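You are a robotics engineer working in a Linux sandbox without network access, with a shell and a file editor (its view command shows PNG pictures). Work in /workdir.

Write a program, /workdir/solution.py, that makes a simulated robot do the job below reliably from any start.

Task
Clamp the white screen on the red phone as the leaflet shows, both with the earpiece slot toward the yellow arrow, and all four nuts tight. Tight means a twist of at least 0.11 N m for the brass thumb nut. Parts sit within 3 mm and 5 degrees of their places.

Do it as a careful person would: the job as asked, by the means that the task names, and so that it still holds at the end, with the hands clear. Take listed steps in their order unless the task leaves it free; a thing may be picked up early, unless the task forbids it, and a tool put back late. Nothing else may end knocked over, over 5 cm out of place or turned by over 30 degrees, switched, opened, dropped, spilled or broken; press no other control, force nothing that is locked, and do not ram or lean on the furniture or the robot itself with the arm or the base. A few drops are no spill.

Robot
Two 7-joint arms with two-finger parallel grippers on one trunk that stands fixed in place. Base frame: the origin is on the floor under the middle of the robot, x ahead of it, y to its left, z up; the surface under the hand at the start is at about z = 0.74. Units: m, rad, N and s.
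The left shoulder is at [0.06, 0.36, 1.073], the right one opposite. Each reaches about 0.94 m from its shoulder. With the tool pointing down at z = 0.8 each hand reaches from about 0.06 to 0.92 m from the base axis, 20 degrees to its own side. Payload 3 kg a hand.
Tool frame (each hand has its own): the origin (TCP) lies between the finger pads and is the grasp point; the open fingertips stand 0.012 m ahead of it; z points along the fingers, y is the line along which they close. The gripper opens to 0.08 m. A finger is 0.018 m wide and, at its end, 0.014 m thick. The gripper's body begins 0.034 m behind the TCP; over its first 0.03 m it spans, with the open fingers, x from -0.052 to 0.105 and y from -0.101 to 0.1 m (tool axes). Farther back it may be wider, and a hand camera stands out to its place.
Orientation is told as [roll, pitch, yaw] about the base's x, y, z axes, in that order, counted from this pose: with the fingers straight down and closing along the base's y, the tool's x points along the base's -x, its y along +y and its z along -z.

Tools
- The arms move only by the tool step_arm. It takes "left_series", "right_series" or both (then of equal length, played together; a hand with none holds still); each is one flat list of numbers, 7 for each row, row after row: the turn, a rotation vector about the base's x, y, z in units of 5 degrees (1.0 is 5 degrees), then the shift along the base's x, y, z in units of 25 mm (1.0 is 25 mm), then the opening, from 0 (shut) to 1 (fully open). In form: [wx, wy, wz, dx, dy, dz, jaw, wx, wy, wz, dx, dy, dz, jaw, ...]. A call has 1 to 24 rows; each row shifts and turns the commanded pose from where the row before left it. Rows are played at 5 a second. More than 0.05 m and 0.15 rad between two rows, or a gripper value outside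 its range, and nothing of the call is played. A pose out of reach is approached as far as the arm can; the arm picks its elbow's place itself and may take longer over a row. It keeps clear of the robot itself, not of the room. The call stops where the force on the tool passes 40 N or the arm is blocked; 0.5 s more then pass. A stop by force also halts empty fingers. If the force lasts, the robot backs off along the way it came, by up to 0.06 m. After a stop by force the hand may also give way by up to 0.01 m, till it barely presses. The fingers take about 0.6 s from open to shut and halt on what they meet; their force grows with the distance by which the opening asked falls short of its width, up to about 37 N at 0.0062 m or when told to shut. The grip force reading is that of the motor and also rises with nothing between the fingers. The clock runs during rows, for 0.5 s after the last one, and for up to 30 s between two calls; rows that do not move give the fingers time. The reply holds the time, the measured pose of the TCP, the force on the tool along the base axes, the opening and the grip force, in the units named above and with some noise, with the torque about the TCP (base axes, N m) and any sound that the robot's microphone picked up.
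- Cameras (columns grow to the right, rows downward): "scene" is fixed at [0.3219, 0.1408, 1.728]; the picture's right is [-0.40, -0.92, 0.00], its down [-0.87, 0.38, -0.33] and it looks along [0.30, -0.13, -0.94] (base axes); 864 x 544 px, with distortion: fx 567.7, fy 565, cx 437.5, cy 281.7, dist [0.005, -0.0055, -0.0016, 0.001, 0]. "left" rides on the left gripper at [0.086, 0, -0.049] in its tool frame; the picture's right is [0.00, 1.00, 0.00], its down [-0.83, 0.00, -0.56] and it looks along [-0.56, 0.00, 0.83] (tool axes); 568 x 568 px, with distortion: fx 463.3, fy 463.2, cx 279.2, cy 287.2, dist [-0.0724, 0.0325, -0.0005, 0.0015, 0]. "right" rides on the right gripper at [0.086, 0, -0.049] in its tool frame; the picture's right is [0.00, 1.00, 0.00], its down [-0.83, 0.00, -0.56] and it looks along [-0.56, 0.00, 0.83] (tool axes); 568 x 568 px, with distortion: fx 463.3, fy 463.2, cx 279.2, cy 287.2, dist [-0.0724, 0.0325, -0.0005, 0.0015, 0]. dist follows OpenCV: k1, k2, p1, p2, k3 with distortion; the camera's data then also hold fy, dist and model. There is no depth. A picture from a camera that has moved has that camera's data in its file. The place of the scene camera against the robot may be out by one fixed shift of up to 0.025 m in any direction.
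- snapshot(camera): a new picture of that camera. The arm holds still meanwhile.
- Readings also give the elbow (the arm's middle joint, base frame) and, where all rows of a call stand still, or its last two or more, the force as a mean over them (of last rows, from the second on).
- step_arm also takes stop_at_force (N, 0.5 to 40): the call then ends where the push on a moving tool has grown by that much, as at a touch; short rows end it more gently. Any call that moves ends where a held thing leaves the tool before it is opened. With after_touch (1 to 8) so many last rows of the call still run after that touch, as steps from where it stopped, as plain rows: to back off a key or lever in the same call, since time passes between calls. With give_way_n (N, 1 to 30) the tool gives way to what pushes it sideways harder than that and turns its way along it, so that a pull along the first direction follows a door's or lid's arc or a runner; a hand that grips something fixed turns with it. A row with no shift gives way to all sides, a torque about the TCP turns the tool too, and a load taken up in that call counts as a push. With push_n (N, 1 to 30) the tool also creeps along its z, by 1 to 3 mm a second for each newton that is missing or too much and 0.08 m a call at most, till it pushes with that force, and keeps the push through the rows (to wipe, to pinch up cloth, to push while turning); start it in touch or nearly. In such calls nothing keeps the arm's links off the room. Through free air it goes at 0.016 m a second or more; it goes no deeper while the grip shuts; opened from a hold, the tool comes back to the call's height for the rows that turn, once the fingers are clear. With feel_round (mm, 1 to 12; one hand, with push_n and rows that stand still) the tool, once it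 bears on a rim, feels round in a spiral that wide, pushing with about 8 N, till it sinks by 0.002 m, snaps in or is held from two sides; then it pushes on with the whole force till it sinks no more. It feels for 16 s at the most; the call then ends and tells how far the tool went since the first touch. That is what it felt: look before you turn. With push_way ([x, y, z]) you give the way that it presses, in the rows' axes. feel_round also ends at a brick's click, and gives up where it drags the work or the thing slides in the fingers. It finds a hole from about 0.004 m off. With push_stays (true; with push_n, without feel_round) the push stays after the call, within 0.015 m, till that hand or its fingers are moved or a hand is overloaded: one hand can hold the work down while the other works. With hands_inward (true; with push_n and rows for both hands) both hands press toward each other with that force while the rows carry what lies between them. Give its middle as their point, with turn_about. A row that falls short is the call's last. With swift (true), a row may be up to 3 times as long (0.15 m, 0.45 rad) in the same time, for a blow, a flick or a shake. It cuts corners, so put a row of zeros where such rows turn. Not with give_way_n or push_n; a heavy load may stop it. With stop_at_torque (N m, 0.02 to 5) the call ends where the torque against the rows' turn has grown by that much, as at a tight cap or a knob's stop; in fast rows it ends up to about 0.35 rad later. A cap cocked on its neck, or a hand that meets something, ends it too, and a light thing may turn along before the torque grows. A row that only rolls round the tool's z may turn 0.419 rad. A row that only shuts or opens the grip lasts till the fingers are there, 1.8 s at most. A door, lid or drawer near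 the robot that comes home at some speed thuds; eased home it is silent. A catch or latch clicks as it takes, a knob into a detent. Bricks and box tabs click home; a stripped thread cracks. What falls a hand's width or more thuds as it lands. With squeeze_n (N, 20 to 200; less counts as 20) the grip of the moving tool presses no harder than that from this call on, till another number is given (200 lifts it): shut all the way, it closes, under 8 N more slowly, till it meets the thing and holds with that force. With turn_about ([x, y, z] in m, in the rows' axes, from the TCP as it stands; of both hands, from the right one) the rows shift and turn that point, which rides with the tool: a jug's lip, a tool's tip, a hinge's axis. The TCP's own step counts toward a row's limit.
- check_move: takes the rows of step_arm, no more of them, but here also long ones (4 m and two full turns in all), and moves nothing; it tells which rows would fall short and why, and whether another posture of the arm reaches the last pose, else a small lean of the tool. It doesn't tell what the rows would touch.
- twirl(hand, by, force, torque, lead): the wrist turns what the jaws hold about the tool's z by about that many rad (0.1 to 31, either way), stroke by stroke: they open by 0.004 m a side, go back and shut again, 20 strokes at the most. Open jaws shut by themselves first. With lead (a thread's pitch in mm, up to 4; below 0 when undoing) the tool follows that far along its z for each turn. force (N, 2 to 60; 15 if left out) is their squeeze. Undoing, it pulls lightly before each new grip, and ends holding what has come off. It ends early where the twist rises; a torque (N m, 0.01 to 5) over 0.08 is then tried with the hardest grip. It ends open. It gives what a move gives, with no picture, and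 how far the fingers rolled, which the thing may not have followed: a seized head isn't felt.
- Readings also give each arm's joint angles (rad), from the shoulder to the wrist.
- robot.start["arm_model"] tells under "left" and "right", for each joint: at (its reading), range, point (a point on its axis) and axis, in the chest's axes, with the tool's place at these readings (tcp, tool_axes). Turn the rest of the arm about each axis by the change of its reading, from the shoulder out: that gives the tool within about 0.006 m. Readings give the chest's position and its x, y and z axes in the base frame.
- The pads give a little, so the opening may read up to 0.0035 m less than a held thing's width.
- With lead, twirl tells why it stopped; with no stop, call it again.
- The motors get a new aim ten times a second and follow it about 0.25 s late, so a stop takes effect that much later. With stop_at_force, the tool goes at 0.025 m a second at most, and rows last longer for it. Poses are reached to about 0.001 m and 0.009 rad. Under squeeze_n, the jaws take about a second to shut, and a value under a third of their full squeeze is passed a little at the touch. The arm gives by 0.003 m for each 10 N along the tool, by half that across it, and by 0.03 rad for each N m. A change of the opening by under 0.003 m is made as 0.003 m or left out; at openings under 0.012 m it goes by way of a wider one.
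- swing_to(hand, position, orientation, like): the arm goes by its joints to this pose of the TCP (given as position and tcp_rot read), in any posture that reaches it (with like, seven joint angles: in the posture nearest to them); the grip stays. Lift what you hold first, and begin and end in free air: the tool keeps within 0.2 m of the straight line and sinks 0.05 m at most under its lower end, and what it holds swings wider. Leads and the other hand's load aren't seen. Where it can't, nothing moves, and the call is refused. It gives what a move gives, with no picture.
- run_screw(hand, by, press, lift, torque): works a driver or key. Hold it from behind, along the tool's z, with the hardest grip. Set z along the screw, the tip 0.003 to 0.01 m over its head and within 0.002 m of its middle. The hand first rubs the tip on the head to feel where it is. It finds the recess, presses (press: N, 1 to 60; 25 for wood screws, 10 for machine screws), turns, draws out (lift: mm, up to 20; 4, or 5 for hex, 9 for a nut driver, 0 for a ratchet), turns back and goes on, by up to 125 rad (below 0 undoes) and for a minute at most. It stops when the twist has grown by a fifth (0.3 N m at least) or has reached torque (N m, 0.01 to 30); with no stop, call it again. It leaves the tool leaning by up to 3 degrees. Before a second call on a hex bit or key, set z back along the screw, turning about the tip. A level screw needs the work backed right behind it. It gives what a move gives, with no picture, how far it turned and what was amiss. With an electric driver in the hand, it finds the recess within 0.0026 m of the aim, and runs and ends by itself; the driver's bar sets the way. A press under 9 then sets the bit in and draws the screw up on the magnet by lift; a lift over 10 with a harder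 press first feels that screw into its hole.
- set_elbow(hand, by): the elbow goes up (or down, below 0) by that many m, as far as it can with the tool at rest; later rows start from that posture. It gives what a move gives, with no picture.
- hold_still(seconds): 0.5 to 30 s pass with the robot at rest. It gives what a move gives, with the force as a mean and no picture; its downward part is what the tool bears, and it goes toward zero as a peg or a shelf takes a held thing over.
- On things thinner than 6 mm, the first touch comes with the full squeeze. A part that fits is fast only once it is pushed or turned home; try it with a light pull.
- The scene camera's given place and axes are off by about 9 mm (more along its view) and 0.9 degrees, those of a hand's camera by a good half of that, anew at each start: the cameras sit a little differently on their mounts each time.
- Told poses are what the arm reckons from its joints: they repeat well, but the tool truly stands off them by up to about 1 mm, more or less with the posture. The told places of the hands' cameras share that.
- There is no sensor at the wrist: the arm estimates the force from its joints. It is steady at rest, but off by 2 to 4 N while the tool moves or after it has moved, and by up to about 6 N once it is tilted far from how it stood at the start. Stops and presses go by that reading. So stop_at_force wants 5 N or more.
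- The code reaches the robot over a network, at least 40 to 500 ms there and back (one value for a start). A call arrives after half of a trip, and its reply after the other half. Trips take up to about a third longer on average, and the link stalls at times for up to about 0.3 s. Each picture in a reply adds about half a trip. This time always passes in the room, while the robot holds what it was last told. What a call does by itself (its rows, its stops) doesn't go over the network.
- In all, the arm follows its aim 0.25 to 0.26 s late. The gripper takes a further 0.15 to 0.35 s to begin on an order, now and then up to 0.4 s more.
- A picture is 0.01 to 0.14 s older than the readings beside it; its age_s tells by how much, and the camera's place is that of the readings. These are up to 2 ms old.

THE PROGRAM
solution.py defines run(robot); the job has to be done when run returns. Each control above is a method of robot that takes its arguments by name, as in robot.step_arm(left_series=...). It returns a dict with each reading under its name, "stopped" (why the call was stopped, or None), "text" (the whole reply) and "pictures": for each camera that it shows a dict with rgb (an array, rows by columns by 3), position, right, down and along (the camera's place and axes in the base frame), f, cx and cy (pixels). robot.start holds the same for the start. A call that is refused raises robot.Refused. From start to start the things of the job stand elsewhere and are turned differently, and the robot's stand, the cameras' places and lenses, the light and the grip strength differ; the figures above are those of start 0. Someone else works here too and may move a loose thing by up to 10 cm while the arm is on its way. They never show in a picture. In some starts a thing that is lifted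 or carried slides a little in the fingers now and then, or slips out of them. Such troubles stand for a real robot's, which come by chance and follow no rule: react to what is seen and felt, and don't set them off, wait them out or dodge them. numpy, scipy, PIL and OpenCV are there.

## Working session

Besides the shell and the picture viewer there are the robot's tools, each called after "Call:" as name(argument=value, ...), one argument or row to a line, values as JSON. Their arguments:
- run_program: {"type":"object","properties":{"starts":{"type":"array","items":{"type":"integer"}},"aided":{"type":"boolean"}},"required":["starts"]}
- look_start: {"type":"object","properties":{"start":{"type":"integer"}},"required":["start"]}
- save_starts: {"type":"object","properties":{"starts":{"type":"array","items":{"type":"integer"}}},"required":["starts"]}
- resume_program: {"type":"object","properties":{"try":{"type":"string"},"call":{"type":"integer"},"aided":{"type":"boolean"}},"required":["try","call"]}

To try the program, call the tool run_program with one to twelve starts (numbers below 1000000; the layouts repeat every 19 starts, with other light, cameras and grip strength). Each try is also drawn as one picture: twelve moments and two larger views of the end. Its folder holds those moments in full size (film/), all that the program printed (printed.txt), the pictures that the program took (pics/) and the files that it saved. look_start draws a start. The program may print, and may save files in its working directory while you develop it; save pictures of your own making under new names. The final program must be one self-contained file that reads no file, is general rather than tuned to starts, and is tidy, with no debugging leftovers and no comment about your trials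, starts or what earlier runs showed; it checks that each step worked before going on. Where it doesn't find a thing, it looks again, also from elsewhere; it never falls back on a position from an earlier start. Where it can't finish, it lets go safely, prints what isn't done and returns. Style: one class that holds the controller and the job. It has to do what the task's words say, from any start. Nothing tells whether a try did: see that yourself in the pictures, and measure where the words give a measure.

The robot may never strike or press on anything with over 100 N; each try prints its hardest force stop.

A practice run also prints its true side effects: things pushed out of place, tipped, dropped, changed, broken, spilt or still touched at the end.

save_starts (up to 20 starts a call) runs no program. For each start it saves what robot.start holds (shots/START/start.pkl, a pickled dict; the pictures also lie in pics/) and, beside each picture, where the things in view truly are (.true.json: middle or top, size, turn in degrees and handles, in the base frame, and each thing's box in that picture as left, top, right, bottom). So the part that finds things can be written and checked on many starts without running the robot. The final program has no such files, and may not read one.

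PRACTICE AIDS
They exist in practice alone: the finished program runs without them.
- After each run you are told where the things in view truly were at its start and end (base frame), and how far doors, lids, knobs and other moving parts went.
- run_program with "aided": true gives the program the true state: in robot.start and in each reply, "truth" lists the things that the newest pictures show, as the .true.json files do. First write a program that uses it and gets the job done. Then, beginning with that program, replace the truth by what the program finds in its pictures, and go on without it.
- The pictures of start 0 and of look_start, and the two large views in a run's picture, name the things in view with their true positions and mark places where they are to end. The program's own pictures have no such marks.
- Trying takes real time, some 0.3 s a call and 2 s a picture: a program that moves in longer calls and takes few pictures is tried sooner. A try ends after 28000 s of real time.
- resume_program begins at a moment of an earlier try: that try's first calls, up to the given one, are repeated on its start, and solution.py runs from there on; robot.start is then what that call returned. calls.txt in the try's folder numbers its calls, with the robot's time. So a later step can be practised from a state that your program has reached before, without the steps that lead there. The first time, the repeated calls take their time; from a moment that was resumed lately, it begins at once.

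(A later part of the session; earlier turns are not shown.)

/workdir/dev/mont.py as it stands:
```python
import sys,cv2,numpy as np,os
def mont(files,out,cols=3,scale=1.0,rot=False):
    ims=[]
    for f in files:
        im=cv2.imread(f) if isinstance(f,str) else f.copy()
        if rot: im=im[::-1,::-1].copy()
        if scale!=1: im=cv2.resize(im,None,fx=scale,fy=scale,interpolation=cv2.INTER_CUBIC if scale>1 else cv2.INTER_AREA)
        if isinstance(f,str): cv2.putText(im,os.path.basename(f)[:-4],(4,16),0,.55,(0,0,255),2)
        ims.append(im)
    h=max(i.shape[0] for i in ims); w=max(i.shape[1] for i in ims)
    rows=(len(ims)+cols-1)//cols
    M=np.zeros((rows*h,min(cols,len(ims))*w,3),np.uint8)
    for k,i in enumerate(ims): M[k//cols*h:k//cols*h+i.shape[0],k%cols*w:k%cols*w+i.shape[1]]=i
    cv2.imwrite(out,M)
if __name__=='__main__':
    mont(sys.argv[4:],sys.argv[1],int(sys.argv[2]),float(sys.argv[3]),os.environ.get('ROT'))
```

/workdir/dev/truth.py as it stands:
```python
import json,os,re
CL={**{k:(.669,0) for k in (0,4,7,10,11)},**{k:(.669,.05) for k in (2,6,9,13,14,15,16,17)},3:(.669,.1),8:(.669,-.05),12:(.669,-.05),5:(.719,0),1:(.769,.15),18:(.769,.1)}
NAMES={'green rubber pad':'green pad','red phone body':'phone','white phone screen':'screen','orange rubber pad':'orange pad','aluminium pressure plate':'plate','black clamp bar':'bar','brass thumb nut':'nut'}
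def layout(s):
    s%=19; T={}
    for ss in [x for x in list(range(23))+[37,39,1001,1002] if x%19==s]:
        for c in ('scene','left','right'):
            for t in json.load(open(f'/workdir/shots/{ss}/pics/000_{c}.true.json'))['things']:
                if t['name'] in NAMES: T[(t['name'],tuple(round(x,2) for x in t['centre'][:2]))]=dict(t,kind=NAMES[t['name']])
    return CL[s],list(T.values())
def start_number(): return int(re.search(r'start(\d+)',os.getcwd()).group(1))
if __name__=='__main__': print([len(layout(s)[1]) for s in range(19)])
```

```bash
cd /workdir/runs; awk '$1>1090 && $1<1290' 015_start1/trace.txt | cut -c1-220; echo; awk '$1>985 && $1<1110' 015_start13/trace.txt | cut -c1-220
```

```text
 1093.7        fit pick nut moved [ 0.4  0.2 -0. ] [-0.  0.  0.] sup 0.61 pic 111
 1097.7        lower -> -0.4 left tool [-24.5, -111.3, 16.1] yaw-122.6  gap 0.0374 F[-0.9, 0.6, 1.2] 
 1103.8        set_gap -> 0.000: gap 0.0235 force 21.1
 1104.8      pick -> left tool [-25.7, -111.1, 28.8] yaw-122.6  gap 0.0235 F[-1.0, 0.3, -0.5]  hold [-0.4, 0.0, 8.9] yaw59.7 
 1108.8        fit check_hold nut moved [-0.6  1.  -0.8] [0.3 0.4 0. ] sup 0.67 pic 112
 1108.8      check_hold -> [0.1, 0.0, 9.7] yaw59.7 
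 1110.8      DROPPED nut left tool [35.9, 41.5, 83.5] yaw-90.7  gap 0.0374 F[0.0, 1.5, -0.7] 
 1110.8    carry_out RAISED RuntimeError('the nut slipped out') left tool [35.9, 41.5, 83.5] yaw-90.7  gap 0.0374 F[0.0, 1.5, -0.7] 
 1110.8    recover left tool [35.9, 41.5, 83.5] yaw-90.7  gap 0.0374 F[0.0, 1.5, -0.7] 
 1112.4      set_gap -> 0.048: gap 0.0483 force 0.0
 1123.7      locate -> nut [35.4, 42.0, 63.7] yaw92.0  sup 0.63 pics [113, 114] TRUE [36, 43, 65] yaw88.0 tilt0
 1134.9      locate -> nut [35.3, 42.2, 64.0] yaw43.7  sup 0.60 pics [114, 115] TRUE [36, 43, 65] yaw88.0 tilt0
 1134.9    carry_out nut left cost 0.00 take [35.3, 42.2, 73.0] yaw-146.3  gap 0.038 skew 0.01 goal [36.0, 42.0, 57.5] yaw-60.0  seat 1
 1140.3        fit pick nut moved [ 0.3  0.4 -0. ] [-0.  -0.   0.1] sup 0.63 pic 116
 1144.2        lower -> -1.0 left tool [35.0, 41.4, 72.0] yaw-146.3  gap 0.0374 F[0.1, 0.3, 0.4] 
 1146.9        set_gap -> 0.000: gap 0.0228 force 21.1
 1149.8      pick -> left tool [34.7, 43.0, 84.9] yaw-146.4  gap 0.0218 F[-1.4, -0.3, -0.8]  hold [-0.3, 0.0, 8.9] yaw-45.0 
 1153.8        fit check_hold nut moved [-0.3  1.8 -0.5] [ 0.5 -0.6  0. ] sup 0.64 pic 117
 1153.8      check_hold -> [-1.8, 0.0, 9.4] yaw-45.0 
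 1158.5      lower -> -0.6 left tool [35.2, 39.8, 73.3] yaw-105.1  gap 0.0218 F[-2.2, 0.8, 0.6] TOUCH
 1167.4      twirl -> (3, 0.06) (3.002, False) strokes 2 j7 -2.803 left tool [35.9, 44.3, 73.1] yaw82.9  gap 0.0347 F[0.7, 0.8, 0.2] 
 1168.3  install ======== nut 2
 1175.9    locate -> nut [-81.8, -86.4, 7.2] yaw90.5 z[-0.01, 0.03, 1.0] sup 0.64 pics [118, 119] TRUE [-82, -85, 8] yaw41.0 tilt0
 1175.9    carry_out nut left cost 0.71 take [-93.3, -83.1, 16.5] yaw-105.9  gap 0.062 skew 0.00 goal [36.0, -42.0, 57.5] yaw120.0  seat 2
 1181.8        fit pick nut moved [ 0.3  0.  -0. ] [-0.  -0.  -0.1] sup 0.60 pic 120
 1185.7        lower -> 1.4 left tool [-93.5, -82.2, 17.9] yaw-105.6  gap 0.0615 F[-1.5, 0.3, 0.4] 
 1192.4        set_gap -> 0.000: gap 0.0218 force 20.9
 1193.4      pick -> left tool [-93.5, -83.3, 28.2] yaw-105.6  gap 0.0218 F[-0.5, 0.2, 1.3]  hold [-0.1, 0.0, 9.3] yaw150.3 
 1197.0        fit check_hold nut moved [-1.4 -0.3 -0.1] [-1.   0.6 -0. ] sup 0.62 pic 121
 1197.0      check_hold -> [1.0, 0.0, 9.4] yaw150.3 
 1198.6      DROPPED nut left tool [35.9, -40.9, 83.1] yaw-89.8  gap 0.0357 F[0.9, 0.5, 0.0] 
 1198.6    carry_out RAISED RuntimeError('the nut slipped out') left tool [35.9, -40.9, 83.1] yaw-89.8  gap 0.0357 F[0.9, 0.5, 0.0] 
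 1198.6    recover left tool [35.9, -40.9, 83.1] yaw-89.8  gap 0.0357 F[0.9, 0.5, 0.0] 
 1200.2      set_gap -> 0.047: gap 0.0469 force 0.0
 1207.5      locate -> nut [36.7, -42.5, 63.8] yaw90.5  sup 0.70 pics [122, 123] TRUE [36, -42, 65] yaw68.0 tilt0
 1225.8      locate -> nut [36.9, -42.5, 63.8] yaw10.8  sup 0.68 pics [123, 124] TRUE [36, -42, 65] yaw68.0 tilt0
 1225.8    carry_out nut left cost -0.28 take [36.9, -42.5, 72.8] yaw-140.8  gap 0.038 skew 0.00 goal [36.0, -42.0, 57.5] yaw60.0  seat 2
 1233.3        fit pick nut moved [-0.1  0.4  0. ] [0. 0. 0.] sup 0.65 pic 125
 1237.2        lower -> 0.8 left tool [36.4, -41.7, 73.6] yaw-140.7  gap 0.0371 F[-0.9, -0.5, 0.3] 
 1243.5        set_gap -> 0.000: gap 0.0221 force 21.0
 1245.4      pick -> left tool [37.5, -41.8, 86.8] yaw-140.7  gap 0.0221 F[-3.7, 3.6, -9.9]  hold [0.2, 0.0, 9.1] yaw-165.0 
 1246.1    carry_out RAISED RuntimeError('the nut slipped out') left tool [39.2, -39.8, 96.5] yaw-140.7  gap 0.0 F[0.0, -0.4, 1.1] the held thing left the tool
 1246.1    recover left tool [39.2, -39.8, 96.5] yaw-140.7  gap 0.0 F[0.0, -0.4, 1.1] the held thing left the tool
 1247.7      set_gap -> 0.011: gap 0.0109 force 0.0
 1256.4      locate -> nut [36.3, -46.7, 64.1] yaw91.9 z[0.03, 0.01, 1.0] sup 0.66 pics [126, 127] TRUE [37, -46, 65] yaw61.0 tilt0
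 1262.1      locate -> nut [36.1, -46.8, 64.5] yaw91.2 z[0.03, 0.03, 1.0] sup 0.61 pics [127, 128] TRUE [37, -46, 65] yaw61.0 tilt0
 1262.1    carry_out nut left cost -0.26 take [36.1, -46.8, 73.5] yaw-134.1  gap 0.038 skew 0.00 goal [36.0, -42.0, 57.5] yaw90.0  seat 2
 1272.1        fit pick nut moved [ 0.  -0.3  0.2] [ 0.   0.  -0.2] sup 0.62 pic 129
 1276.0        lower -> 0.1 left tool [36.6, -47.3, 73.6] yaw-133.9  gap 0.0374 F[-0.8, 0.6, 0.4] 
 1277.6        set_gap -> 0.000: gap 0.0221 force 20.5
 1278.5      pick -> left tool [36.6, -47.2, 84.5] yaw-133.9  gap 0.0218 F[0.7, 0.5, 2.5]  hold [-0.0, -0.0, 9.1] yaw-179.8 z[-0.04, -0.0, -1.0]
 1282.3        fit check_hold nut moved [ 1.5 -0.9 -1.2] [-0. -2. -0.] sup 0.63 pic 130
 1282.3      check_hold -> [-1.5, -0.0, 10.3] yaw-179.8 
 1284.8      DROPPED nut left tool [36.6, -43.6, 83.1] yaw-89.8  gap 0.0357 F[0.0, 0.1, -0.9] 
 1284.8    carry_out RAISED RuntimeError('the nut slipped out') left tool [36.6, -43.6, 83.1] yaw-89.8  gap 0.0357 F[0.0, 0.1, -0.9] 
 1284.8    recover left tool [36.6, -43.6, 83.1] yaw-89.8  gap 0.0357 F[0.0, 0.1, -0.9] 
 1286.4      set_gap -> 0.047: gap 0.0469 force 0.0

  992.8      locate -> nut [35.9, 41.8, 64.1] yaw91.1  sup 0.71 pics [97, 98] TRUE [37, 42, 64] yaw-62.0 tilt0
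 1008.9      locate -> nut [36.4, 42.1, 64.5] yaw-140.5 z[-0.02, -0.01, 1.0] sup 0.70 pics [98, 99] TRUE [37, 42, 64] yaw-62.0 tilt0
 1008.9    carry_out nut right cost -0.18 take [36.4, 42.1, 73.5] yaw-5.9  gap 0.038 skew 0.02 goal [36.0, 42.0, 57.5] yaw150.0  seat 1
 1016.8        fit pick nut moved [ 0.2 -0.1  0. ] [ 0. -0.  0.] sup 0.62 pic 100
 1020.1        lower -> -0.2 right tool [36.9, 42.9, 73.3] yaw-6.2  gap 0.0382 F[-1.6, 0.4, 1.3] 
 1022.5        set_gap -> 0.000: gap 0.0228 force 25.8
 1024.3      pick RAISED RuntimeError('the nut slipped out') right tool [36.0, 44.4, 93.2] yaw-6.0  gap 0.0 F[0.0, -0.8, -1.6] the held thing left the tool
 1024.3    carry_out RAISED RuntimeError('the nut slipped out') right tool [36.0, 44.4, 93.2] yaw-6.0  gap 0.0 F[0.0, -0.8, -1.6] the held thing left the tool
 1024.3    recover right tool [36.0, 44.4, 93.2] yaw-6.0  gap 0.0 F[0.0, -0.8, -1.6] the held thing left the tool
 1025.5      set_gap -> 0.011: gap 0.0111 force 0.2
 1032.4      locate -> nut [35.3, 43.2, 64.3] yaw89.1  sup 0.72 pics [101, 102] TRUE [36, 43, 64] yaw-74.0 tilt0
 1044.5      locate -> nut [35.4, 43.4, 64.5] yaw-163.1  sup 0.70 pics [102, 103] TRUE [36, 43, 64] yaw-74.0 tilt0
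 1044.5    carry_out nut right cost -0.20 take [35.4, 43.4, 73.5] yaw-24.5  gap 0.038 skew 0.01 goal [36.0, 42.0, 57.5] yaw180.0  seat 1
 1053.0        fit pick nut moved [ 0.3 -0.1 -0. ] [ 0. -0.  0.] sup 0.65 pic 104
 1056.4        lower -> 0.1 right tool [34.9, 43.5, 73.6] yaw-24.4  gap 0.0377 F[-0.8, -1.1, 1.0] 
 1057.8        set_gap -> 0.000: gap 0.0232 force 26.5
 1059.5      pick RAISED RuntimeError('the nut slipped out') right tool [33.5, 44.2, 92.5] yaw-24.4  gap 0.0 F[-1.3, -0.5, 1.4] the held thing left the tool
 1059.5    carry_out RAISED RuntimeError('the nut slipped out') right tool [33.5, 44.2, 92.5] yaw-24.4  gap 0.0 F[-1.3, -0.5, 1.4] the held thing left the tool
 1059.5    recover right tool [33.5, 44.2, 92.5] yaw-24.4  gap 0.0 F[-1.3, -0.5, 1.4] the held thing left the tool
 1060.8      set_gap -> 0.011: gap 0.0111 force 0.0
 1068.2      locate -> nut [33.8, 44.9, 64.4] yaw90.8  sup 0.71 pics [105, 106] TRUE [35, 45, 64] yaw-92.0 tilt0
 1078.6      locate -> nut [34.8, 44.9, 64.9] yaw-135.8 z[-0.02, -0.01, 1.0] sup 0.65 pics [106, 107] TRUE [35, 45, 64] yaw-92.0 tilt0
 1078.6    carry_out nut right cost -0.19 take [34.8, 44.9, 73.9] yaw-11.2  gap 0.038 skew 0.02 goal [36.0, 42.0, 57.5] yaw150.0  seat 1
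 1088.3        fit pick nut moved [ 0.4 -0.1 -0. ] [ 0. -0.  0.] sup 0.65 pic 108
 1091.7        lower -> -0.2 right tool [34.9, 44.5, 73.7] yaw-11.3  gap 0.0384 F[-0.9, -0.6, 0.4] 
 1097.0        set_gap -> 0.000: gap 0.023 force 25.8
 1098.8      pick RAISED RuntimeError('the nut slipped out') right tool [34.0, 46.3, 94.2] yaw-11.3  gap 0.0 F[-1.6, 0.8, 0.6] the held thing left the tool
 1098.8    carry_out RAISED RuntimeError('the nut slipped out') right tool [34.0, 46.3, 94.2] yaw-11.3  gap 0.0 F[-1.6, 0.8, 0.6] the held thing left the tool
 1098.8    recover right tool [34.0, 46.3, 94.2] yaw-11.3  gap 0.0 F[-1.6, 0.8, 0.6] the held thing left the tool
 1100.2      set_gap -> 0.011: gap 0.0111 force 0.1
 1108.2      locate -> nut [31.5, 45.8, 62.6] yaw88.7  sup 0.58 pics [109, 110] TRUE [34, 47, 64] yaw-79.0 tilt0
```

```bash
cd /workdir/runs; cat 015_start3/printed.txt | head -40; grep -n "====\|>>>\|search\|PLAY" 015_start3/trace.txt | cut -c1-200 | head -70
```

```text
the nut slipped out
the green pad slipped out
the green pad has slid too far in the fingers
the green pad slipped out
the green pad slipped out
the phone is no longer where it was
the phone is no longer where it was
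the phone has slid too far in the fingers
the phone slipped out
stopped, since the phone could not be fitted; not done: fitting the phone, fitting the screen, fitting the orange pad, fitting the plate, fitting the bar no. 1, fitting the bar no. 2, fitting the nut no. 1, fitting the nut no. 2, fitting the nut no. 3, fitting the nut no. 4, tightening the nuts
end t 1022.4 cpu 140
21:   >>> done: finding the clamp and the parts
30:   >>> the nut slipped out
45:   >>> done: freeing the nuts
46:  186.7  install ======== green pad 0
55:   >>> the green pad slipped out
73:   >>> the green pad has slid too far in the fingers
87:   >>> the green pad slipped out
110:   >>> the green pad slipped out
129:   >>> done: fitting the green pad
130:  431.9  install ======== phone 0
138:   >>> the phone is no longer where it was
149:   >>> the phone is no longer where it was
166:   >>> the phone has slid too far in the fingers
169:   >>> the phone slipped out
304:   >>> stopped, since the phone could not be fitted; not done: fitting the phone, fitting the screen, fitting the orange pad, fitting the plate, fitting the bar no. 1, fitting the bar no. 2, fitti
```

```bash
cd /workdir/runs; sed -n '1,20p;46,215p' 015_start3/trace.txt | cut -c1-210
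```

```text
   40.7        lower -> -0.1 left tool [0.9, -0.0, 26.3] yaw-90.0  gap 0.0204 F[-2.1, -1.2, 0.5] TOUCH
   43.6        lower -> -0.2 left tool [0.4, -0.4, 26.2] yaw-90.0  gap 0.0204 F[-2.5, -0.9, -0.6] TOUCH
   45.0      feel_height -> 745.8 1
   45.0    calibrate -> left [668.5, 99.8, 745.8] yaw-89.8  lens [-0.5 -2.2 -5.3]
   87.0        lower -> -0.0 right tool [1.5, 1.3, 26.4] yaw-89.9  gap 0.0196 F[1.6, -0.3, 0.2] TOUCH
   90.0        lower -> -0.0 right tool [1.7, 1.4, 26.4] yaw-89.9  gap 0.0196 F[0.4, 0.1, 0.8] TOUCH
   91.4      feel_height -> 745.8 1
   91.4    calibrate -> right [669.8, 100.1, 745.8] yaw-89.8  lens [-4.5 -5.3 -2.7]
   91.4  survey -> 
            green pad [-205.2, -8.9, 9.0] yaw179.9 
            orange pad [205.9, -9.6, 9.4] yaw179.9 
            screen [206.2, -113.2, 9.9] yaw0.8 
            phone [-206.2, -107.2, 8.6] yaw0.7 
            plate [-205.0, 91.6, 9.7] yaw-180.0 
            bar [267.5, 62.2, 4.1] yaw157.1 
            bar [175.3, 92.1, 4.2] yaw90.1 
            nut [-59.3, -97.7, 9.0] yaw89.8 
            nut [-5.1, 83.8, 8.9] yaw89.8 
            nut [45.9, 84.8, 8.9] yaw89.8 
            nut [213.6, -179.5, 8.9] yaw89.9 
  186.7  install ======== green pad 0
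  195.6    locate -> green pad [-204.8, -9.5, 11.8] yaw179.9 z[0.03, 0.01, 1.0] sup 0.52 pics [22, 23] TRUE [-205, -9, 10] yaw-90.0 tilt0
  195.6    carry_out green pad left cost 1.48 take [-204.8, -9.5, 23.7] yaw179.9  gap 0.072 skew 0.01 goal [0.0, 0.0, 16.5] yaw180.0  seat 0
  201.4        fit pick green pad moved [-0.3  0.1 -0.1] [-0.  0.  0.] sup 0.51 pic 24
  206.0        lower -> 0.9 left tool [-204.3, -8.9, 24.6] yaw-179.8  gap 0.072 F[0.3, 1.1, 1.2] 
  213.9        set_gap -> 0.000: gap 0.0569 force 20.3
  215.1      pick -> left tool [-204.8, -10.5, 35.0] yaw179.8  gap 0.0569 F[-0.9, -0.6, -2.8]  hold [0.2, 0.0, 12.1] yaw-0.1 z[-0.03, 0.0, -1.0]
  217.2      DROPPED green pad left tool [-161.7, 0.0, 85.9] yaw179.9 z[0.03, -0.0, -1.0] gap 0.071 F[0.3, -3.2, -0.9] 
  217.2    carry_out RAISED RuntimeError('the green pad slipped out') left tool [-161.7, 0.0, 85.9] yaw179.9 z[0.03, -0.0, -1.0] gap 0.071 F[0.3, -3.2, -0.9] 
   >>> the green pad slipped out
  217.2    recover left tool [-161.7, 0.0, 85.9] yaw179.9 z[0.03, -0.0, -1.0] gap 0.071 F[0.3, -3.2, -0.9] 
  218.9      set_gap -> 0.082: gap 0.08 force 0.0
  227.2      locate -> green pad [-161.4, 1.1, 11.0] yaw179.9 z[0.13, -0.0, 0.99] sup 0.59 pics [25, 26] TRUE [-161, 2, 10] yaw-90.0 tilt7
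  227.2    carry_out green pad left cost 1.35 take [-161.4, 1.1, 24.4] yaw179.9 z[-0.17, 0.0, -0.99] gap 0.072 skew 0.00 goal [0.0, 0.0, 16.5] yaw180.0  seat 0
  232.2        fit pick green pad moved [0.1 0.2 0. ] [-0.   0.   0.1] sup 0.57 pic 27
  236.9        lower -> -0.2 left tool [-161.7, 1.3, 24.2] yaw-180.0 z[-0.17, 0.0, -0.99] gap 0.072 F[-1.8, -0.2, -0.2] 
  245.4        set_gap -> 0.000: gap 0.0569 force 20.3
  246.5      pick -> left tool [-162.2, 0.8, 36.4] yaw-180.0 z[-0.17, -0.0, -0.98] gap 0.0569 F[-1.6, -1.0, -1.4]  hold [-3.2, 0.0, 13.2] yaw0.1 z[0.04, 0.0, -1.0]
  250.5        fit check_hold green pad moved [ 1.   0.6 -0.5] [0.  0.2 0.1] sup 0.58 pic 28
  250.5      check_hold -> [-2.2, 0.0, 13.7] yaw0.1 z[0.05, 0.0, -1.0]
  258.5      lower -> 7.9 left tool [-1.9, 0.2, 38.2] yaw-179.9 z[-0.04, -0.0, -1.0] gap 0.0569 F[0.4, -1.7, -0.5] TOUCH
  259.7        fit check_hold green pad moved [-1.3  0.6  0.7] [0.  6.7 0. ] sup 0.49 pic 29
  259.7        fit check_hold green pad moved [-4.1  0.7  0.3] [0.  6.7 0. ] sup 0.61 pic 29
  259.7        fit check_hold green pad moved [1.5 0.7 0.5] [ 0. -0.  0.] sup 0.61 pic 29
  259.7        fit check_hold green pad moved [-2.4  0.7 -0.1] [0. 0. 0.] sup 0.61 pic 29
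  259.7      check_hold -> [-2.3, 0.0, 13.1] yaw0.1 z[0.17, 0.0, -0.99]
  259.7    carry_out RAISED RuntimeError('the green pad has slid too far in the fingers') left tool [-1.1, -1.1, 63.6] yaw-179.9 z[-0.05, 0.0, -1.0] gap 0.0569 F[0.1, 0.1, 1.2] 
   >>> the green pad has slid too far in the fingers
  259.7    recover left tool [-1.1, -1.1, 63.6] yaw-179.9 z[-0.05, 0.0, -1.0] gap 0.0569 F[0.1, 0.1, 1.2] 
  264.6        fit check_hold green pad moved [-0.3  0.7 -0.1] [0.  0.5 0. ] sup 0.66 pic 30
  264.6      check_hold -> [-2.6, 0.0, 13.2] yaw0.1 z[0.17, 0.0, -0.98]
  269.0      lower -> 0.2 left tool [-75.1, -229.0, 10.1] yaw-179.8 z[-0.17, 0.0, -0.99] gap 0.0569 F[0.3, -0.5, -0.2] 
  269.0      let_go [-74.7, -229.0, -3.3] yaw-179.9 
  270.8        set_gap -> 0.068: gap 0.068 force 0.0
  280.0    locate -> green pad [-74.2, -229.2, -3.5] yaw-179.8  sup 0.73 pics [31, 32] TRUE [-75, -229, -4] yaw-90.0 tilt0
  280.0    carry_out green pad left cost 1.13 take [-74.2, -229.2, 8.7] yaw-179.8  gap 0.072 skew 0.00 goal [0.0, 0.0, 16.5] yaw180.0  seat 0
  285.2        fit pick green pad moved [-0.   0.3 -0.2] [-0.  -0.1 -0. ] sup 0.71 pic 33
  289.8        lower -> -0.1 left tool [-74.6, -228.9, 8.6] yaw-179.7  gap 0.072 F[-0.4, -2.7, 1.2] 
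  298.2        set_gap -> 0.000: gap 0.0571 force 20.4
  299.4      pick -> left tool [-74.4, -229.7, 21.3] yaw-179.8  gap 0.0571 F[-0.3, -1.5, -1.1]  hold [-0.6, 0.0, 12.0] yaw0.0 
  304.7    carry_out RAISED RuntimeError('the green pad slipped out') left tool [0.3, -0.4, 85.8] yaw-179.7  gap 0.0464 F[-1.3, -0.7, 1.0] the held thing left the tool
   >>> the green pad slipped out
  304.7    recover left tool [0.3, -0.4, 85.8] yaw-179.7  gap 0.0464 F[-1.3, -0.7, 1.0] the held thing left the tool
  306.5      set_gap -> 0.057: gap 0.0575 force 0.1
  315.0      locate -> green pad [-36.6, -0.7, 32.7] yaw-179.6 z[0.26, -0.01, 0.97] sup 0.61 pics [34, 35] TRUE [-37, 0, 33] yaw-90.0 tilt15
  319.4      locate -> green pad [-36.7, -0.6, 32.6] yaw-179.7 z[0.26, -0.01, 0.97] sup 0.64 pics [35, 36] TRUE [-37, 0, 33] yaw-90.0 tilt15
  319.4    carry_out green pad left cost 0.84 take [-77.2, -0.8, 54.3] yaw-179.7 z[-0.17, -0.0, -0.99] gap 0.072 skew 0.01 goal [-25.0, -230.0, -3.5] yaw180.0  seat None
  324.4        fit pick green pad moved [0.1 0.1 0.3] [ 0.4 -0.1  0.1] sup 0.62 pic 37
  329.0        lower -> 0.5 left tool [-77.4, -0.8, 54.8] yaw-179.7 z[-0.17, 0.0, -0.99] gap 0.072 F[0.0, 1.4, 1.1] 
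  333.9        set_gap -> 0.000: gap 0.0571 force 20.1
  335.0      pick -> left tool [-76.7, -1.0, 66.1] yaw-179.6 z[-0.17, -0.0, -0.99] gap 0.0571 F[1.0, 0.4, -0.5]  hold [-43.6, 0.0, 14.5] yaw-0.1 z[-0.09, -0.0, -1.0]
  338.2        fit check_hold green pad moved [-0.6  0.4 -2.3] [ 0.1 -2.8  0.1] sup 0.61 pic 38
  338.2      check_hold -> [-44.0, 0.0, 16.9] yaw-0.1 z[-0.14, -0.0, -0.99]
  342.8      lower -> 0.6 left tool [-70.8, -230.2, 7.8] yaw179.9 z[0.14, 0.0, -0.99] gap 0.0569 F[-0.7, -1.5, 0.2] the force on the tool passed its limit at 40 N (the readings are from after the stop)
  342.8      let_go [-24.9, -230.2, -3.0] yaw-180.0 
  344.4        set_gap -> 0.068: gap 0.068 force 0.1
  353.6    locate -> green pad [-24.8, -230.5, -3.7] yaw-179.8  sup 0.72 pics [39, 40] TRUE [-25, -230, -4] yaw-90.0 tilt0
  353.6    carry_out green pad left cost 1.12 take [-24.8, -230.5, 8.7] yaw-179.8  gap 0.072 skew 0.00 goal [0.0, 0.0, 16.5] yaw180.0  seat 0
  358.8        fit pick green pad moved [ 0.1  0.1 -0.1] [-0. -0.  0.] sup 0.70 pic 41
  363.4        lower -> 0.2 left tool [-24.7, -231.0, 8.9] yaw-179.8  gap 0.072 F[-0.6, -0.1, 1.1] 
  371.8        set_gap -> 0.000: gap 0.0571 force 19.6
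  372.9      pick -> left tool [-25.5, -230.5, 20.1] yaw-179.5  gap 0.0571 F[-0.7, -1.5, 0.1]  hold [-0.3, 0.0, 12.3] yaw-0.1 
  377.4      DROPPED green pad left tool [-161.9, 0.8, 86.5] yaw179.6  gap 0.0711 F[-1.1, -1.4, -1.2] 
  377.4    carry_out RAISED RuntimeError('the green pad slipped out') left tool [-161.9, 0.8, 86.5] yaw179.6  gap 0.0711 F[-1.1, -1.4, -1.2] 
   >>> the green pad slipped out
  377.4    recover left tool [-161.9, 0.8, 86.5] yaw179.6  gap 0.0711 F[-1.1, -1.4, -1.2] 
  378.9      set_gap -> 0.082: gap 0.08 force 0.0
  387.1      locate -> green pad [-161.3, 0.8, 10.7] yaw179.5 z[0.12, -0.01, 0.99] sup 0.60 pics [42, 43] TRUE [-161, 1, 10] yaw-90.0 tilt7
  387.1    carry_out green pad left cost 1.39 take [-161.3, 0.8, 24.1] yaw179.5 z[-0.17, 0.0, -0.99] gap 0.072 skew 0.00 goal [0.0, 0.0, 16.5] yaw180.0  seat 0
  392.4        fit pick green pad moved [-0.1  0.1  0. ] [ 0.  -0.1  0.2] sup 0.55 pic 44
  397.0        lower -> 0.1 left tool [-161.4, 1.5, 24.2] yaw179.8 z[-0.17, -0.0, -0.99] gap 0.072 F[-0.4, -1.2, 1.8] 
  405.2        set_gap -> 0.000: gap 0.0569 force 20.3
  406.3      pick -> left tool [-161.5, 0.5, 36.0] yaw179.8 z[-0.17, -0.0, -0.99] gap 0.0569 F[-1.6, -1.1, 0.6]  hold [-2.4, 0.0, 13.2] yaw0.1 z[0.04, -0.0, -1.0]
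  410.1        fit check_hold green pad moved [ 1.1  0.6 -0.4] [ 0.  -0.4  0. ] sup 0.59 pic 45
  410.1      check_hold -> [-1.4, 0.0, 13.6] yaw0.1 z[0.04, -0.0, -1.0]
  419.9      lower -> 19.2 left tool [-0.7, -0.3, 49.4] yaw179.8 z[-0.04, 0.0, -1.0] gap 0.0569 F[-0.5, -0.5, 1.0] TOUCH
  421.0        fit check_hold green pad moved [0.  0.6 0.2] [0.  1.7 0. ] sup 0.60 pic 46
  421.0      check_hold -> [-1.3, 0.0, 13.4] yaw0.1 z[0.07, -0.0, -1.0]
  427.0      lower -> 0.2 left tool [-1.5, 0.7, 30.2] yaw-179.7 z[-0.07, -0.01, -1.0] gap 0.0569 F[1.7, -1.5, -0.8] TOUCH
  427.0      let_go [-1.2, 0.7, 16.7] yaw-179.8 
  428.7        set_gap -> 0.068: gap 0.068 force 0.2
  431.9      fit seated green pad moved [0.2 0.3 0.5] [ 0.  -0.   0.3] sup 0.55 pic 47
  431.9    seated -> True green pad
   >>> done: fitting the green pad
  431.9  install ======== phone 0
  439.8    locate -> phone [-204.2, -108.9, 6.1] yaw-179.6 z[0.03, 0.03, 1.0] sup 0.38 pics [48, 49] TRUE [205, -110, 12] yaw-90.0 tilt0
  448.3    locate -> phone [-206.9, -108.3, 5.0] yaw-1.0 z[-0.04, 0.03, 1.0] sup 0.43 pics [49, 50] TRUE [205, -110, 12] yaw-90.0 tilt0
  461.6    locate -> phone [-206.6, -111.2, 15.0] yaw179.9 z[-0.0, -0.05, 1.0] sup 0.42 pics [50, 51] TRUE [205, -110, 12] yaw-90.0 tilt0
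  461.6    carry_out phone left cost 0.92 take [-206.6, -111.2, 23.8] yaw-0.1 z[0.0, 0.04, -1.0] gap 0.072 skew 0.01 goal [0.0, 0.0, 23.0] yaw-0.0  seat 0
  475.8        fit pick phone moved [ 0.2  0.2 -0. ] [ 0.  -0.1  0.2] sup 0.32 pic 52
  475.8      pick RAISED RuntimeError('the phone is no longer where it was') left tool [-206.2, -110.9, 98.8] yaw-0.2 z[-0.0, 0.04, -1.0] gap 0.072 F[-0.3, -1.6, 0.3] 
  475.8    carry_out RAISED RuntimeError('the phone is no longer where it was') left tool [-206.2, -110.9, 98.8] yaw-0.2 z[-0.0, 0.04, -1.0] gap 0.072 F[-0.3, -1.6, 0.3] 
   >>> the phone is no longer where it was
  475.8    recover left tool [-206.2, -110.9, 98.8] yaw-0.2 z[-0.0, 0.04, -1.0] gap 0.072 F[-0.3, -1.6, 0.3] 
  478.1      set_gap -> 0.083: gap 0.08 force 0.0
  484.9    locate -> phone [-207.4, -112.5, 13.9] yaw-180.0 z[-0.0, -0.3, 0.95] sup 0.37 pics [53, 54] TRUE [205, -110, 12] yaw-90.0 tilt0
  497.0    locate -> phone [-207.6, -113.1, 16.0] yaw-179.4 z[0.03, -0.32, 0.95] sup 0.43 pics [54, 55] TRUE [205, -110, 12] yaw-90.0 tilt0
  510.9    locate -> phone [-204.5, -109.1, 6.6] yaw-179.7 z[0.03, 0.05, 1.0] sup 0.39 pics [55, 56] TRUE [205, -110, 12] yaw-90.0 tilt0
  521.4    locate -> phone [-204.1, -113.4, 5.3] yaw179.6 z[0.02, 0.06, 1.0] sup 0.41 pics [56, 57] TRUE [205, -110, 12] yaw-90.0 tilt0
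  521.4    carry_out phone left cost 1.35 take [-204.1, -113.4, 18.4] yaw-0.4 z[-0.0, -0.04, -1.0] gap 0.072 skew 0.02 goal [0.0, 0.0, 23.0] yaw-0.0  seat 0
  536.2        fit pick phone moved [ 1.3 -0.3 -0.5] [-0.1 -0.   0.5] sup 0.33 pic 58
  536.2      pick RAISED RuntimeError('the phone is no longer where it was') left tool [-204.5, -113.1, 93.1] yaw-0.4 z[0.0, -0.04, -1.0] gap 0.072 F[-0.3, -0.7, 0.0] 
  536.2    carry_out RAISED RuntimeError('the phone is no longer where it was') left tool [-204.5, -113.1, 93.1] yaw-0.4 z[0.0, -0.04, -1.0] gap 0.072 F[-0.3, -0.7, 0.0] 
   >>> the phone is no longer where it was
  536.2    recover left tool [-204.5, -113.1, 93.1] yaw-0.4 z[0.0, -0.04, -1.0] gap 0.072 F[-0.3, -0.7, 0.0] 
  538.7      set_gap -> 0.083: gap 0.08 force 0.0
  545.7    locate -> phone [-206.7, -108.7, 5.9] yaw-0.4 z[-0.03, 0.03, 1.0] sup 0.38 pics [59, 60] TRUE [205, -110, 12] yaw-90.0 tilt0
  557.6    locate -> phone [-204.3, -108.4, 5.3] yaw0.8 z[0.04, 0.03, 1.0] sup 0.42 pics [60, 61] TRUE [205, -110, 12] yaw-90.0 tilt0
  569.0    locate -> phone [-204.3, -109.2, 6.0] yaw-179.8 z[0.02, 0.04, 1.0] sup 0.41 pics [61, 62] TRUE [205, -110, 12] yaw-90.0 tilt0
  579.0    locate -> phone [-204.4, -113.2, 5.6] yaw-0.5 z[0.03, 0.05, 1.0] sup 0.40 pics [62, 63] TRUE [205, -110, 12] yaw-90.0 tilt0
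  579.0    carry_out phone left cost 0.78 take [-204.4, -113.2, 13.0] yaw179.5  gap 0.073 skew 0.05 goal [0.0, 0.0, 23.0] yaw-0.0  seat 0
  589.3        fit pick phone moved [ 2.3 -0.2 -0.6] [0.  0.  0.6] sup 0.38 pic 64
  594.3        lower -> -0.6 left tool [-202.9, -113.9, 12.4] yaw179.8  gap 0.0725 F[-0.8, -2.1, 2.6] TOUCH
  600.8        set_gap -> 0.000: gap 0.0536 force 20.9
  601.9      pick -> left tool [-202.4, -113.4, 24.7] yaw-179.7  gap 0.0536 F[0.3, -1.8, -0.4]  hold [-0.3, 0.0, 7.4] yaw-179.6 z[-0.03, -0.0, -1.0]
  606.3        fit check_hold phone moved [-0.3 -0.6  2.2] [ 0.  -1.6  0.3] sup 0.38 pic 65
  606.3        fit check_hold phone moved [-2.4 -0.6  2.2] [ 0.  -1.5  0.3] sup 0.39 pic 65
  606.3        fit check_hold phone moved [-1.7 -0.6  2.2] [ 0.  -1.5  0.3] sup 0.43 pic 65
  606.3      check_hold -> [-7.6, 0.0, 5.1] yaw-179.6 
  606.3    carry_out RAISED RuntimeError('the phone has slid too far in the fingers') left tool [-0.4, -0.9, 82.9] yaw-179.6 z[0.03, 0.0, -1.0] gap 0.0536 F[-0.4, -2.2, 0.2] 
   >>> the phone has slid too far in the fingers
  606.3    recover left tool [-0.4, -0.9, 82.9] yaw-179.6 z[0.03, 0.0, -1.0] gap 0.0536 F[-0.4, -2.2, 0.2] 
  609.1      DROPPED phone left tool [-0.4, -0.8, 90.9] yaw-179.6 z[0.03, 0.0, -1.0] gap 0.0676 F[-0.5, -1.1, -1.1] 
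   >>> the phone slipped out
  610.9      set_gap -> 0.079: gap 0.0787 force 0.1
  619.0      locate -> phone [0.1, 3.5, 12.4] yaw-179.5 z[0.02, -0.25, 0.97] sup 0.53 pics [66, 67] TRUE [205, -110, 12] yaw-90.0 tilt0
  619.0    make_room phone
  630.1      locate -> nut [-59.2, -98.0, 8.4] yaw89.5 z[-0.04, -0.03, 1.0] sup 0.60 pics [68, 69] TRUE [-59, -97, 7] yaw-37.0 tilt0
  630.1      carry_out nut left cost 0.11 take [-59.2, -98.0, 17.8] yaw-114.0 z[0.07, 0.15, -0.99] gap 0.038 skew 0.00 goal [-50.0, -130.0, 7.5] yaw180.0  seat None
  638.0          fit pick nut moved [-0.2 -0.4  0. ] [-0.  0. -0.] sup 0.57 pic 70
  642.6          lower -> 0.2 left tool [-58.9, -98.0, 18.0] yaw-114.3 z[0.07, 0.15, -0.99] gap 0.039 F[-1.9, -0.7, 0.6] 
  649.8          set_gap -> 0.000: gap 0.0224 force 35.2
  650.9        pick -> left tool [-59.8, -97.9, 29.7] yaw-114.0 z[0.06, 0.15, -0.99] gap 0.0224 F[-0.6, -1.1, -2.6]  hold [1.3, 0.0, 10.8] yaw30.5 z[-0.16, 0.0, -0.99]
  653.6          fit check_hold nut moved [-0.9  0.2 -0.1] [-0.4 -0.1  0. ] sup 0.62 pic 71
  653.6        check_hold -> [0.7, 0.0, 11.0] yaw30.4 z[-0.16, 0.0, -0.99]
  658.0        lower -> -0.2 left tool [-51.0, -130.6, 18.3] yaw-150.3 z[0.14, 0.09, -0.99] gap 0.0224 F[1.2, -0.9, 0.6] 
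  658.0        let_go [-50.0, -130.0, 7.3] yaw179.6 
  659.6          set_gap -> 0.033: gap 0.0334 force 0.0
  662.7    make_room phone
  662.7      carry_out nut left cost -0.19 take [25.8, -113.4, 16.5] yaw-96.0  gap 0.038 skew 0.00 goal [0.0, -130.0, 7.5] yaw-120.0  seat None
  668.0          fit pick nut moved [ 0.2 -0.2 -0.1] [-0.   0.   0.1] sup 0.55 pic 72
  672.6          lower -> -0.1 left tool [25.2, -114.1, 16.4] yaw-95.9  gap 0.0374 F[0.5, -0.9, -0.6] 
  677.3          set_gap -> 0.000: gap 0.0231 force 35.4
  678.5        pick -> left tool [25.3, -113.7, 28.6] yaw-95.9  gap 0.0231 F[0.3, -1.3, -1.9]  hold [-0.0, 0.0, 9.0] yaw0.1 
  680.6          fit check_hold nut moved [-0.3  0.6 -0.1] [-0.   0.2 -0. ] sup 0.63 pic 73
  680.6        check_hold -> [-0.3, 0.0, 9.1] yaw0.1 
  685.0        lower -> -0.2 left tool [-0.5, -129.8, 16.4] yaw-120.1  gap 0.0231 F[-0.8, -0.2, 2.9] 
  685.0        let_go [-0.3, -129.5, 7.3] yaw-120.2 
  686.8          set_gap -> 0.034: gap 0.0341 force 0.0
  689.9    make_room phone
  697.0      locate -> nut [0.2, -130.5, 7.9] yaw-119.5 z[-0.04, -0.02, 1.0] sup 0.58 pics [74, 75] TRUE [-1, -130, 7] yaw104.0 tilt0
  697.0      carry_out nut left cost -0.11 take [0.2, -130.5, 16.5] yaw-127.0  gap 0.038 skew 0.00 goal [25.0, -110.0, 7.5] yaw-90.0  seat None
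  702.4          fit pick nut moved [ 0.3 -0.1 -0. ] [-0.  0.  0.] sup 0.56 pic 76
  707.1          lower -> -0.7 left tool [-0.3, -130.6, 15.8] yaw-127.1  gap 0.0382 F[-0.2, -1.6, 1.2] 
  714.3          set_gap -> 0.000: gap 0.023 force 35.2
  715.4        pick -> left tool [-0.3, -130.3, 28.3] yaw-127.1  gap 0.023 F[0.3, 0.0, 0.3]  hold [-0.4, 0.0, 8.5] yaw30.0 
  718.8          fit check_hold nut moved [-0.6  0.4 -0.2] [-0.2  0.5 -0. ] sup 0.63 pic 77
  718.8        check_hold -> [-0.6, 0.0, 8.7] yaw30.0 
  723.1        lower -> -0.2 left tool [26.5, -110.5, 16.0] yaw-60.1  gap 0.023 F[0.7, -0.5, 1.9] 
  723.1        let_go [26.2, -110.0, 7.3] yaw-90.1 
  724.9          set_gap -> 0.034: gap 0.0341 force 0.0
  728.2    make_room phone
  735.0      locate -> nut [26.7, -110.9, 8.1] yaw-90.8 z[0.02, -0.01, 1.0] sup 0.59 pics [78, 79] TRUE [27, -111, 7] yaw172.0 tilt0
  735.0      carry_out nut left cost -0.10 take [26.7, -110.9, 16.5] yaw-61.3  gap 0.038 skew 0.00 goal [0.0, -130.0, 7.5] yaw-90.0  seat None
  741.0          fit pick nut moved [-0.3  0.4 -0. ] [ 0.  0. -0.] sup 0.58 pic 80
  745.5          lower -> -0.4 left tool [27.0, -110.7, 16.1] yaw-61.3  gap 0.0381 F[0.3, -2.1, 0.9] 
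  752.5          set_gap -> 0.000: gap 0.0229 force 34.8
  753.7        pick -> left tool [26.4, -110.4, 28.2] yaw-61.2  gap 0.0229 F[0.2, 0.0, -1.4]  hold [0.2, 0.0, 9.4] yaw-29.9 
  756.6          fit check_hold nut moved [-0.3  0.9 -0.2] [ 0.2 -0.1  0. ] sup 0.64 pic 81
  756.6        check_hold -> [-0.5, 0.0, 9.6] yaw-29.9 
```

```bash
cd /workdir; cat dev/off.py; python3 dev/show.py 015_start3 0 48 49
```

```text
import pickle,sys,os,time
sys.path.insert(0,'/workdir/dev')
from mont import mont
import truth
def source():
    d='/workdir/dev/src/'
    return ''.join(open(d+f).read() for f in sorted(os.listdir(d),key=lambda f:f.replace('_','0')) if f.endswith('.py'))
exec(compile(source(),'job','exec'))
np.set_printoptions(precision=4,suppress=True,linewidth=170)
class Fake:
    def __init__(s): s.start=pickle.load(open('/workdir/shots/0/start.pkl','rb'))
    def snapshot(s,camera): return {'pictures':{camera:s.shot}}
def job():
    j=ScreenClampJob(Fake()); return j
def view(j,d):
    j.robot.shot=d['shot']; j.state=dict(j.state); j.state[d['camera']+'_finger_gap']=d.get('gap',.08); return j.picture(d['camera'])
def draw(j,v,kind,T,boxes=[],half=None,im=None,col=(0,0,255),size=300):
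    f=j.edges(v,kind,T,.001,boxes); u,w=j.pixels(v,f.points[f.weight>0])
    im=v.shot['rgb'][:,:,::-1].copy()
    cu,cw=(u.min()+u.max())/2,(w.min()+w.max())/2; half=half or max(np.ptp(u),np.ptp(w))/2+15
    s=size/2/half; M=np.array([[s,0,size/2-s*cu],[0,s,size/2-s*cw]])
    im=cv2.warpAffine(im,M,(size,size),flags=cv2.INTER_CUBIC)
    for a,b in zip(u,w): cv2.circle(im,(int(round((s*a+M[0,2])*8)),int(round((s*b+M[1,2])*8))),8,col,-1,cv2.LINE_AA,3)
    return im
def ortho(j,v,T,hx,hy,z,res):
    X,Y=np.meshgrid(np.arange(-hx,hx,res),np.arange(hy,-hy,-res))
    u,w=j.pixels(v,carried(T,np.stack([X,Y,0*X+z],-1)))
    return cv2.remap(v.shot['rgb'],u,w,cv2.INTER_CUBIC)[:,:,::-1].copy()
```

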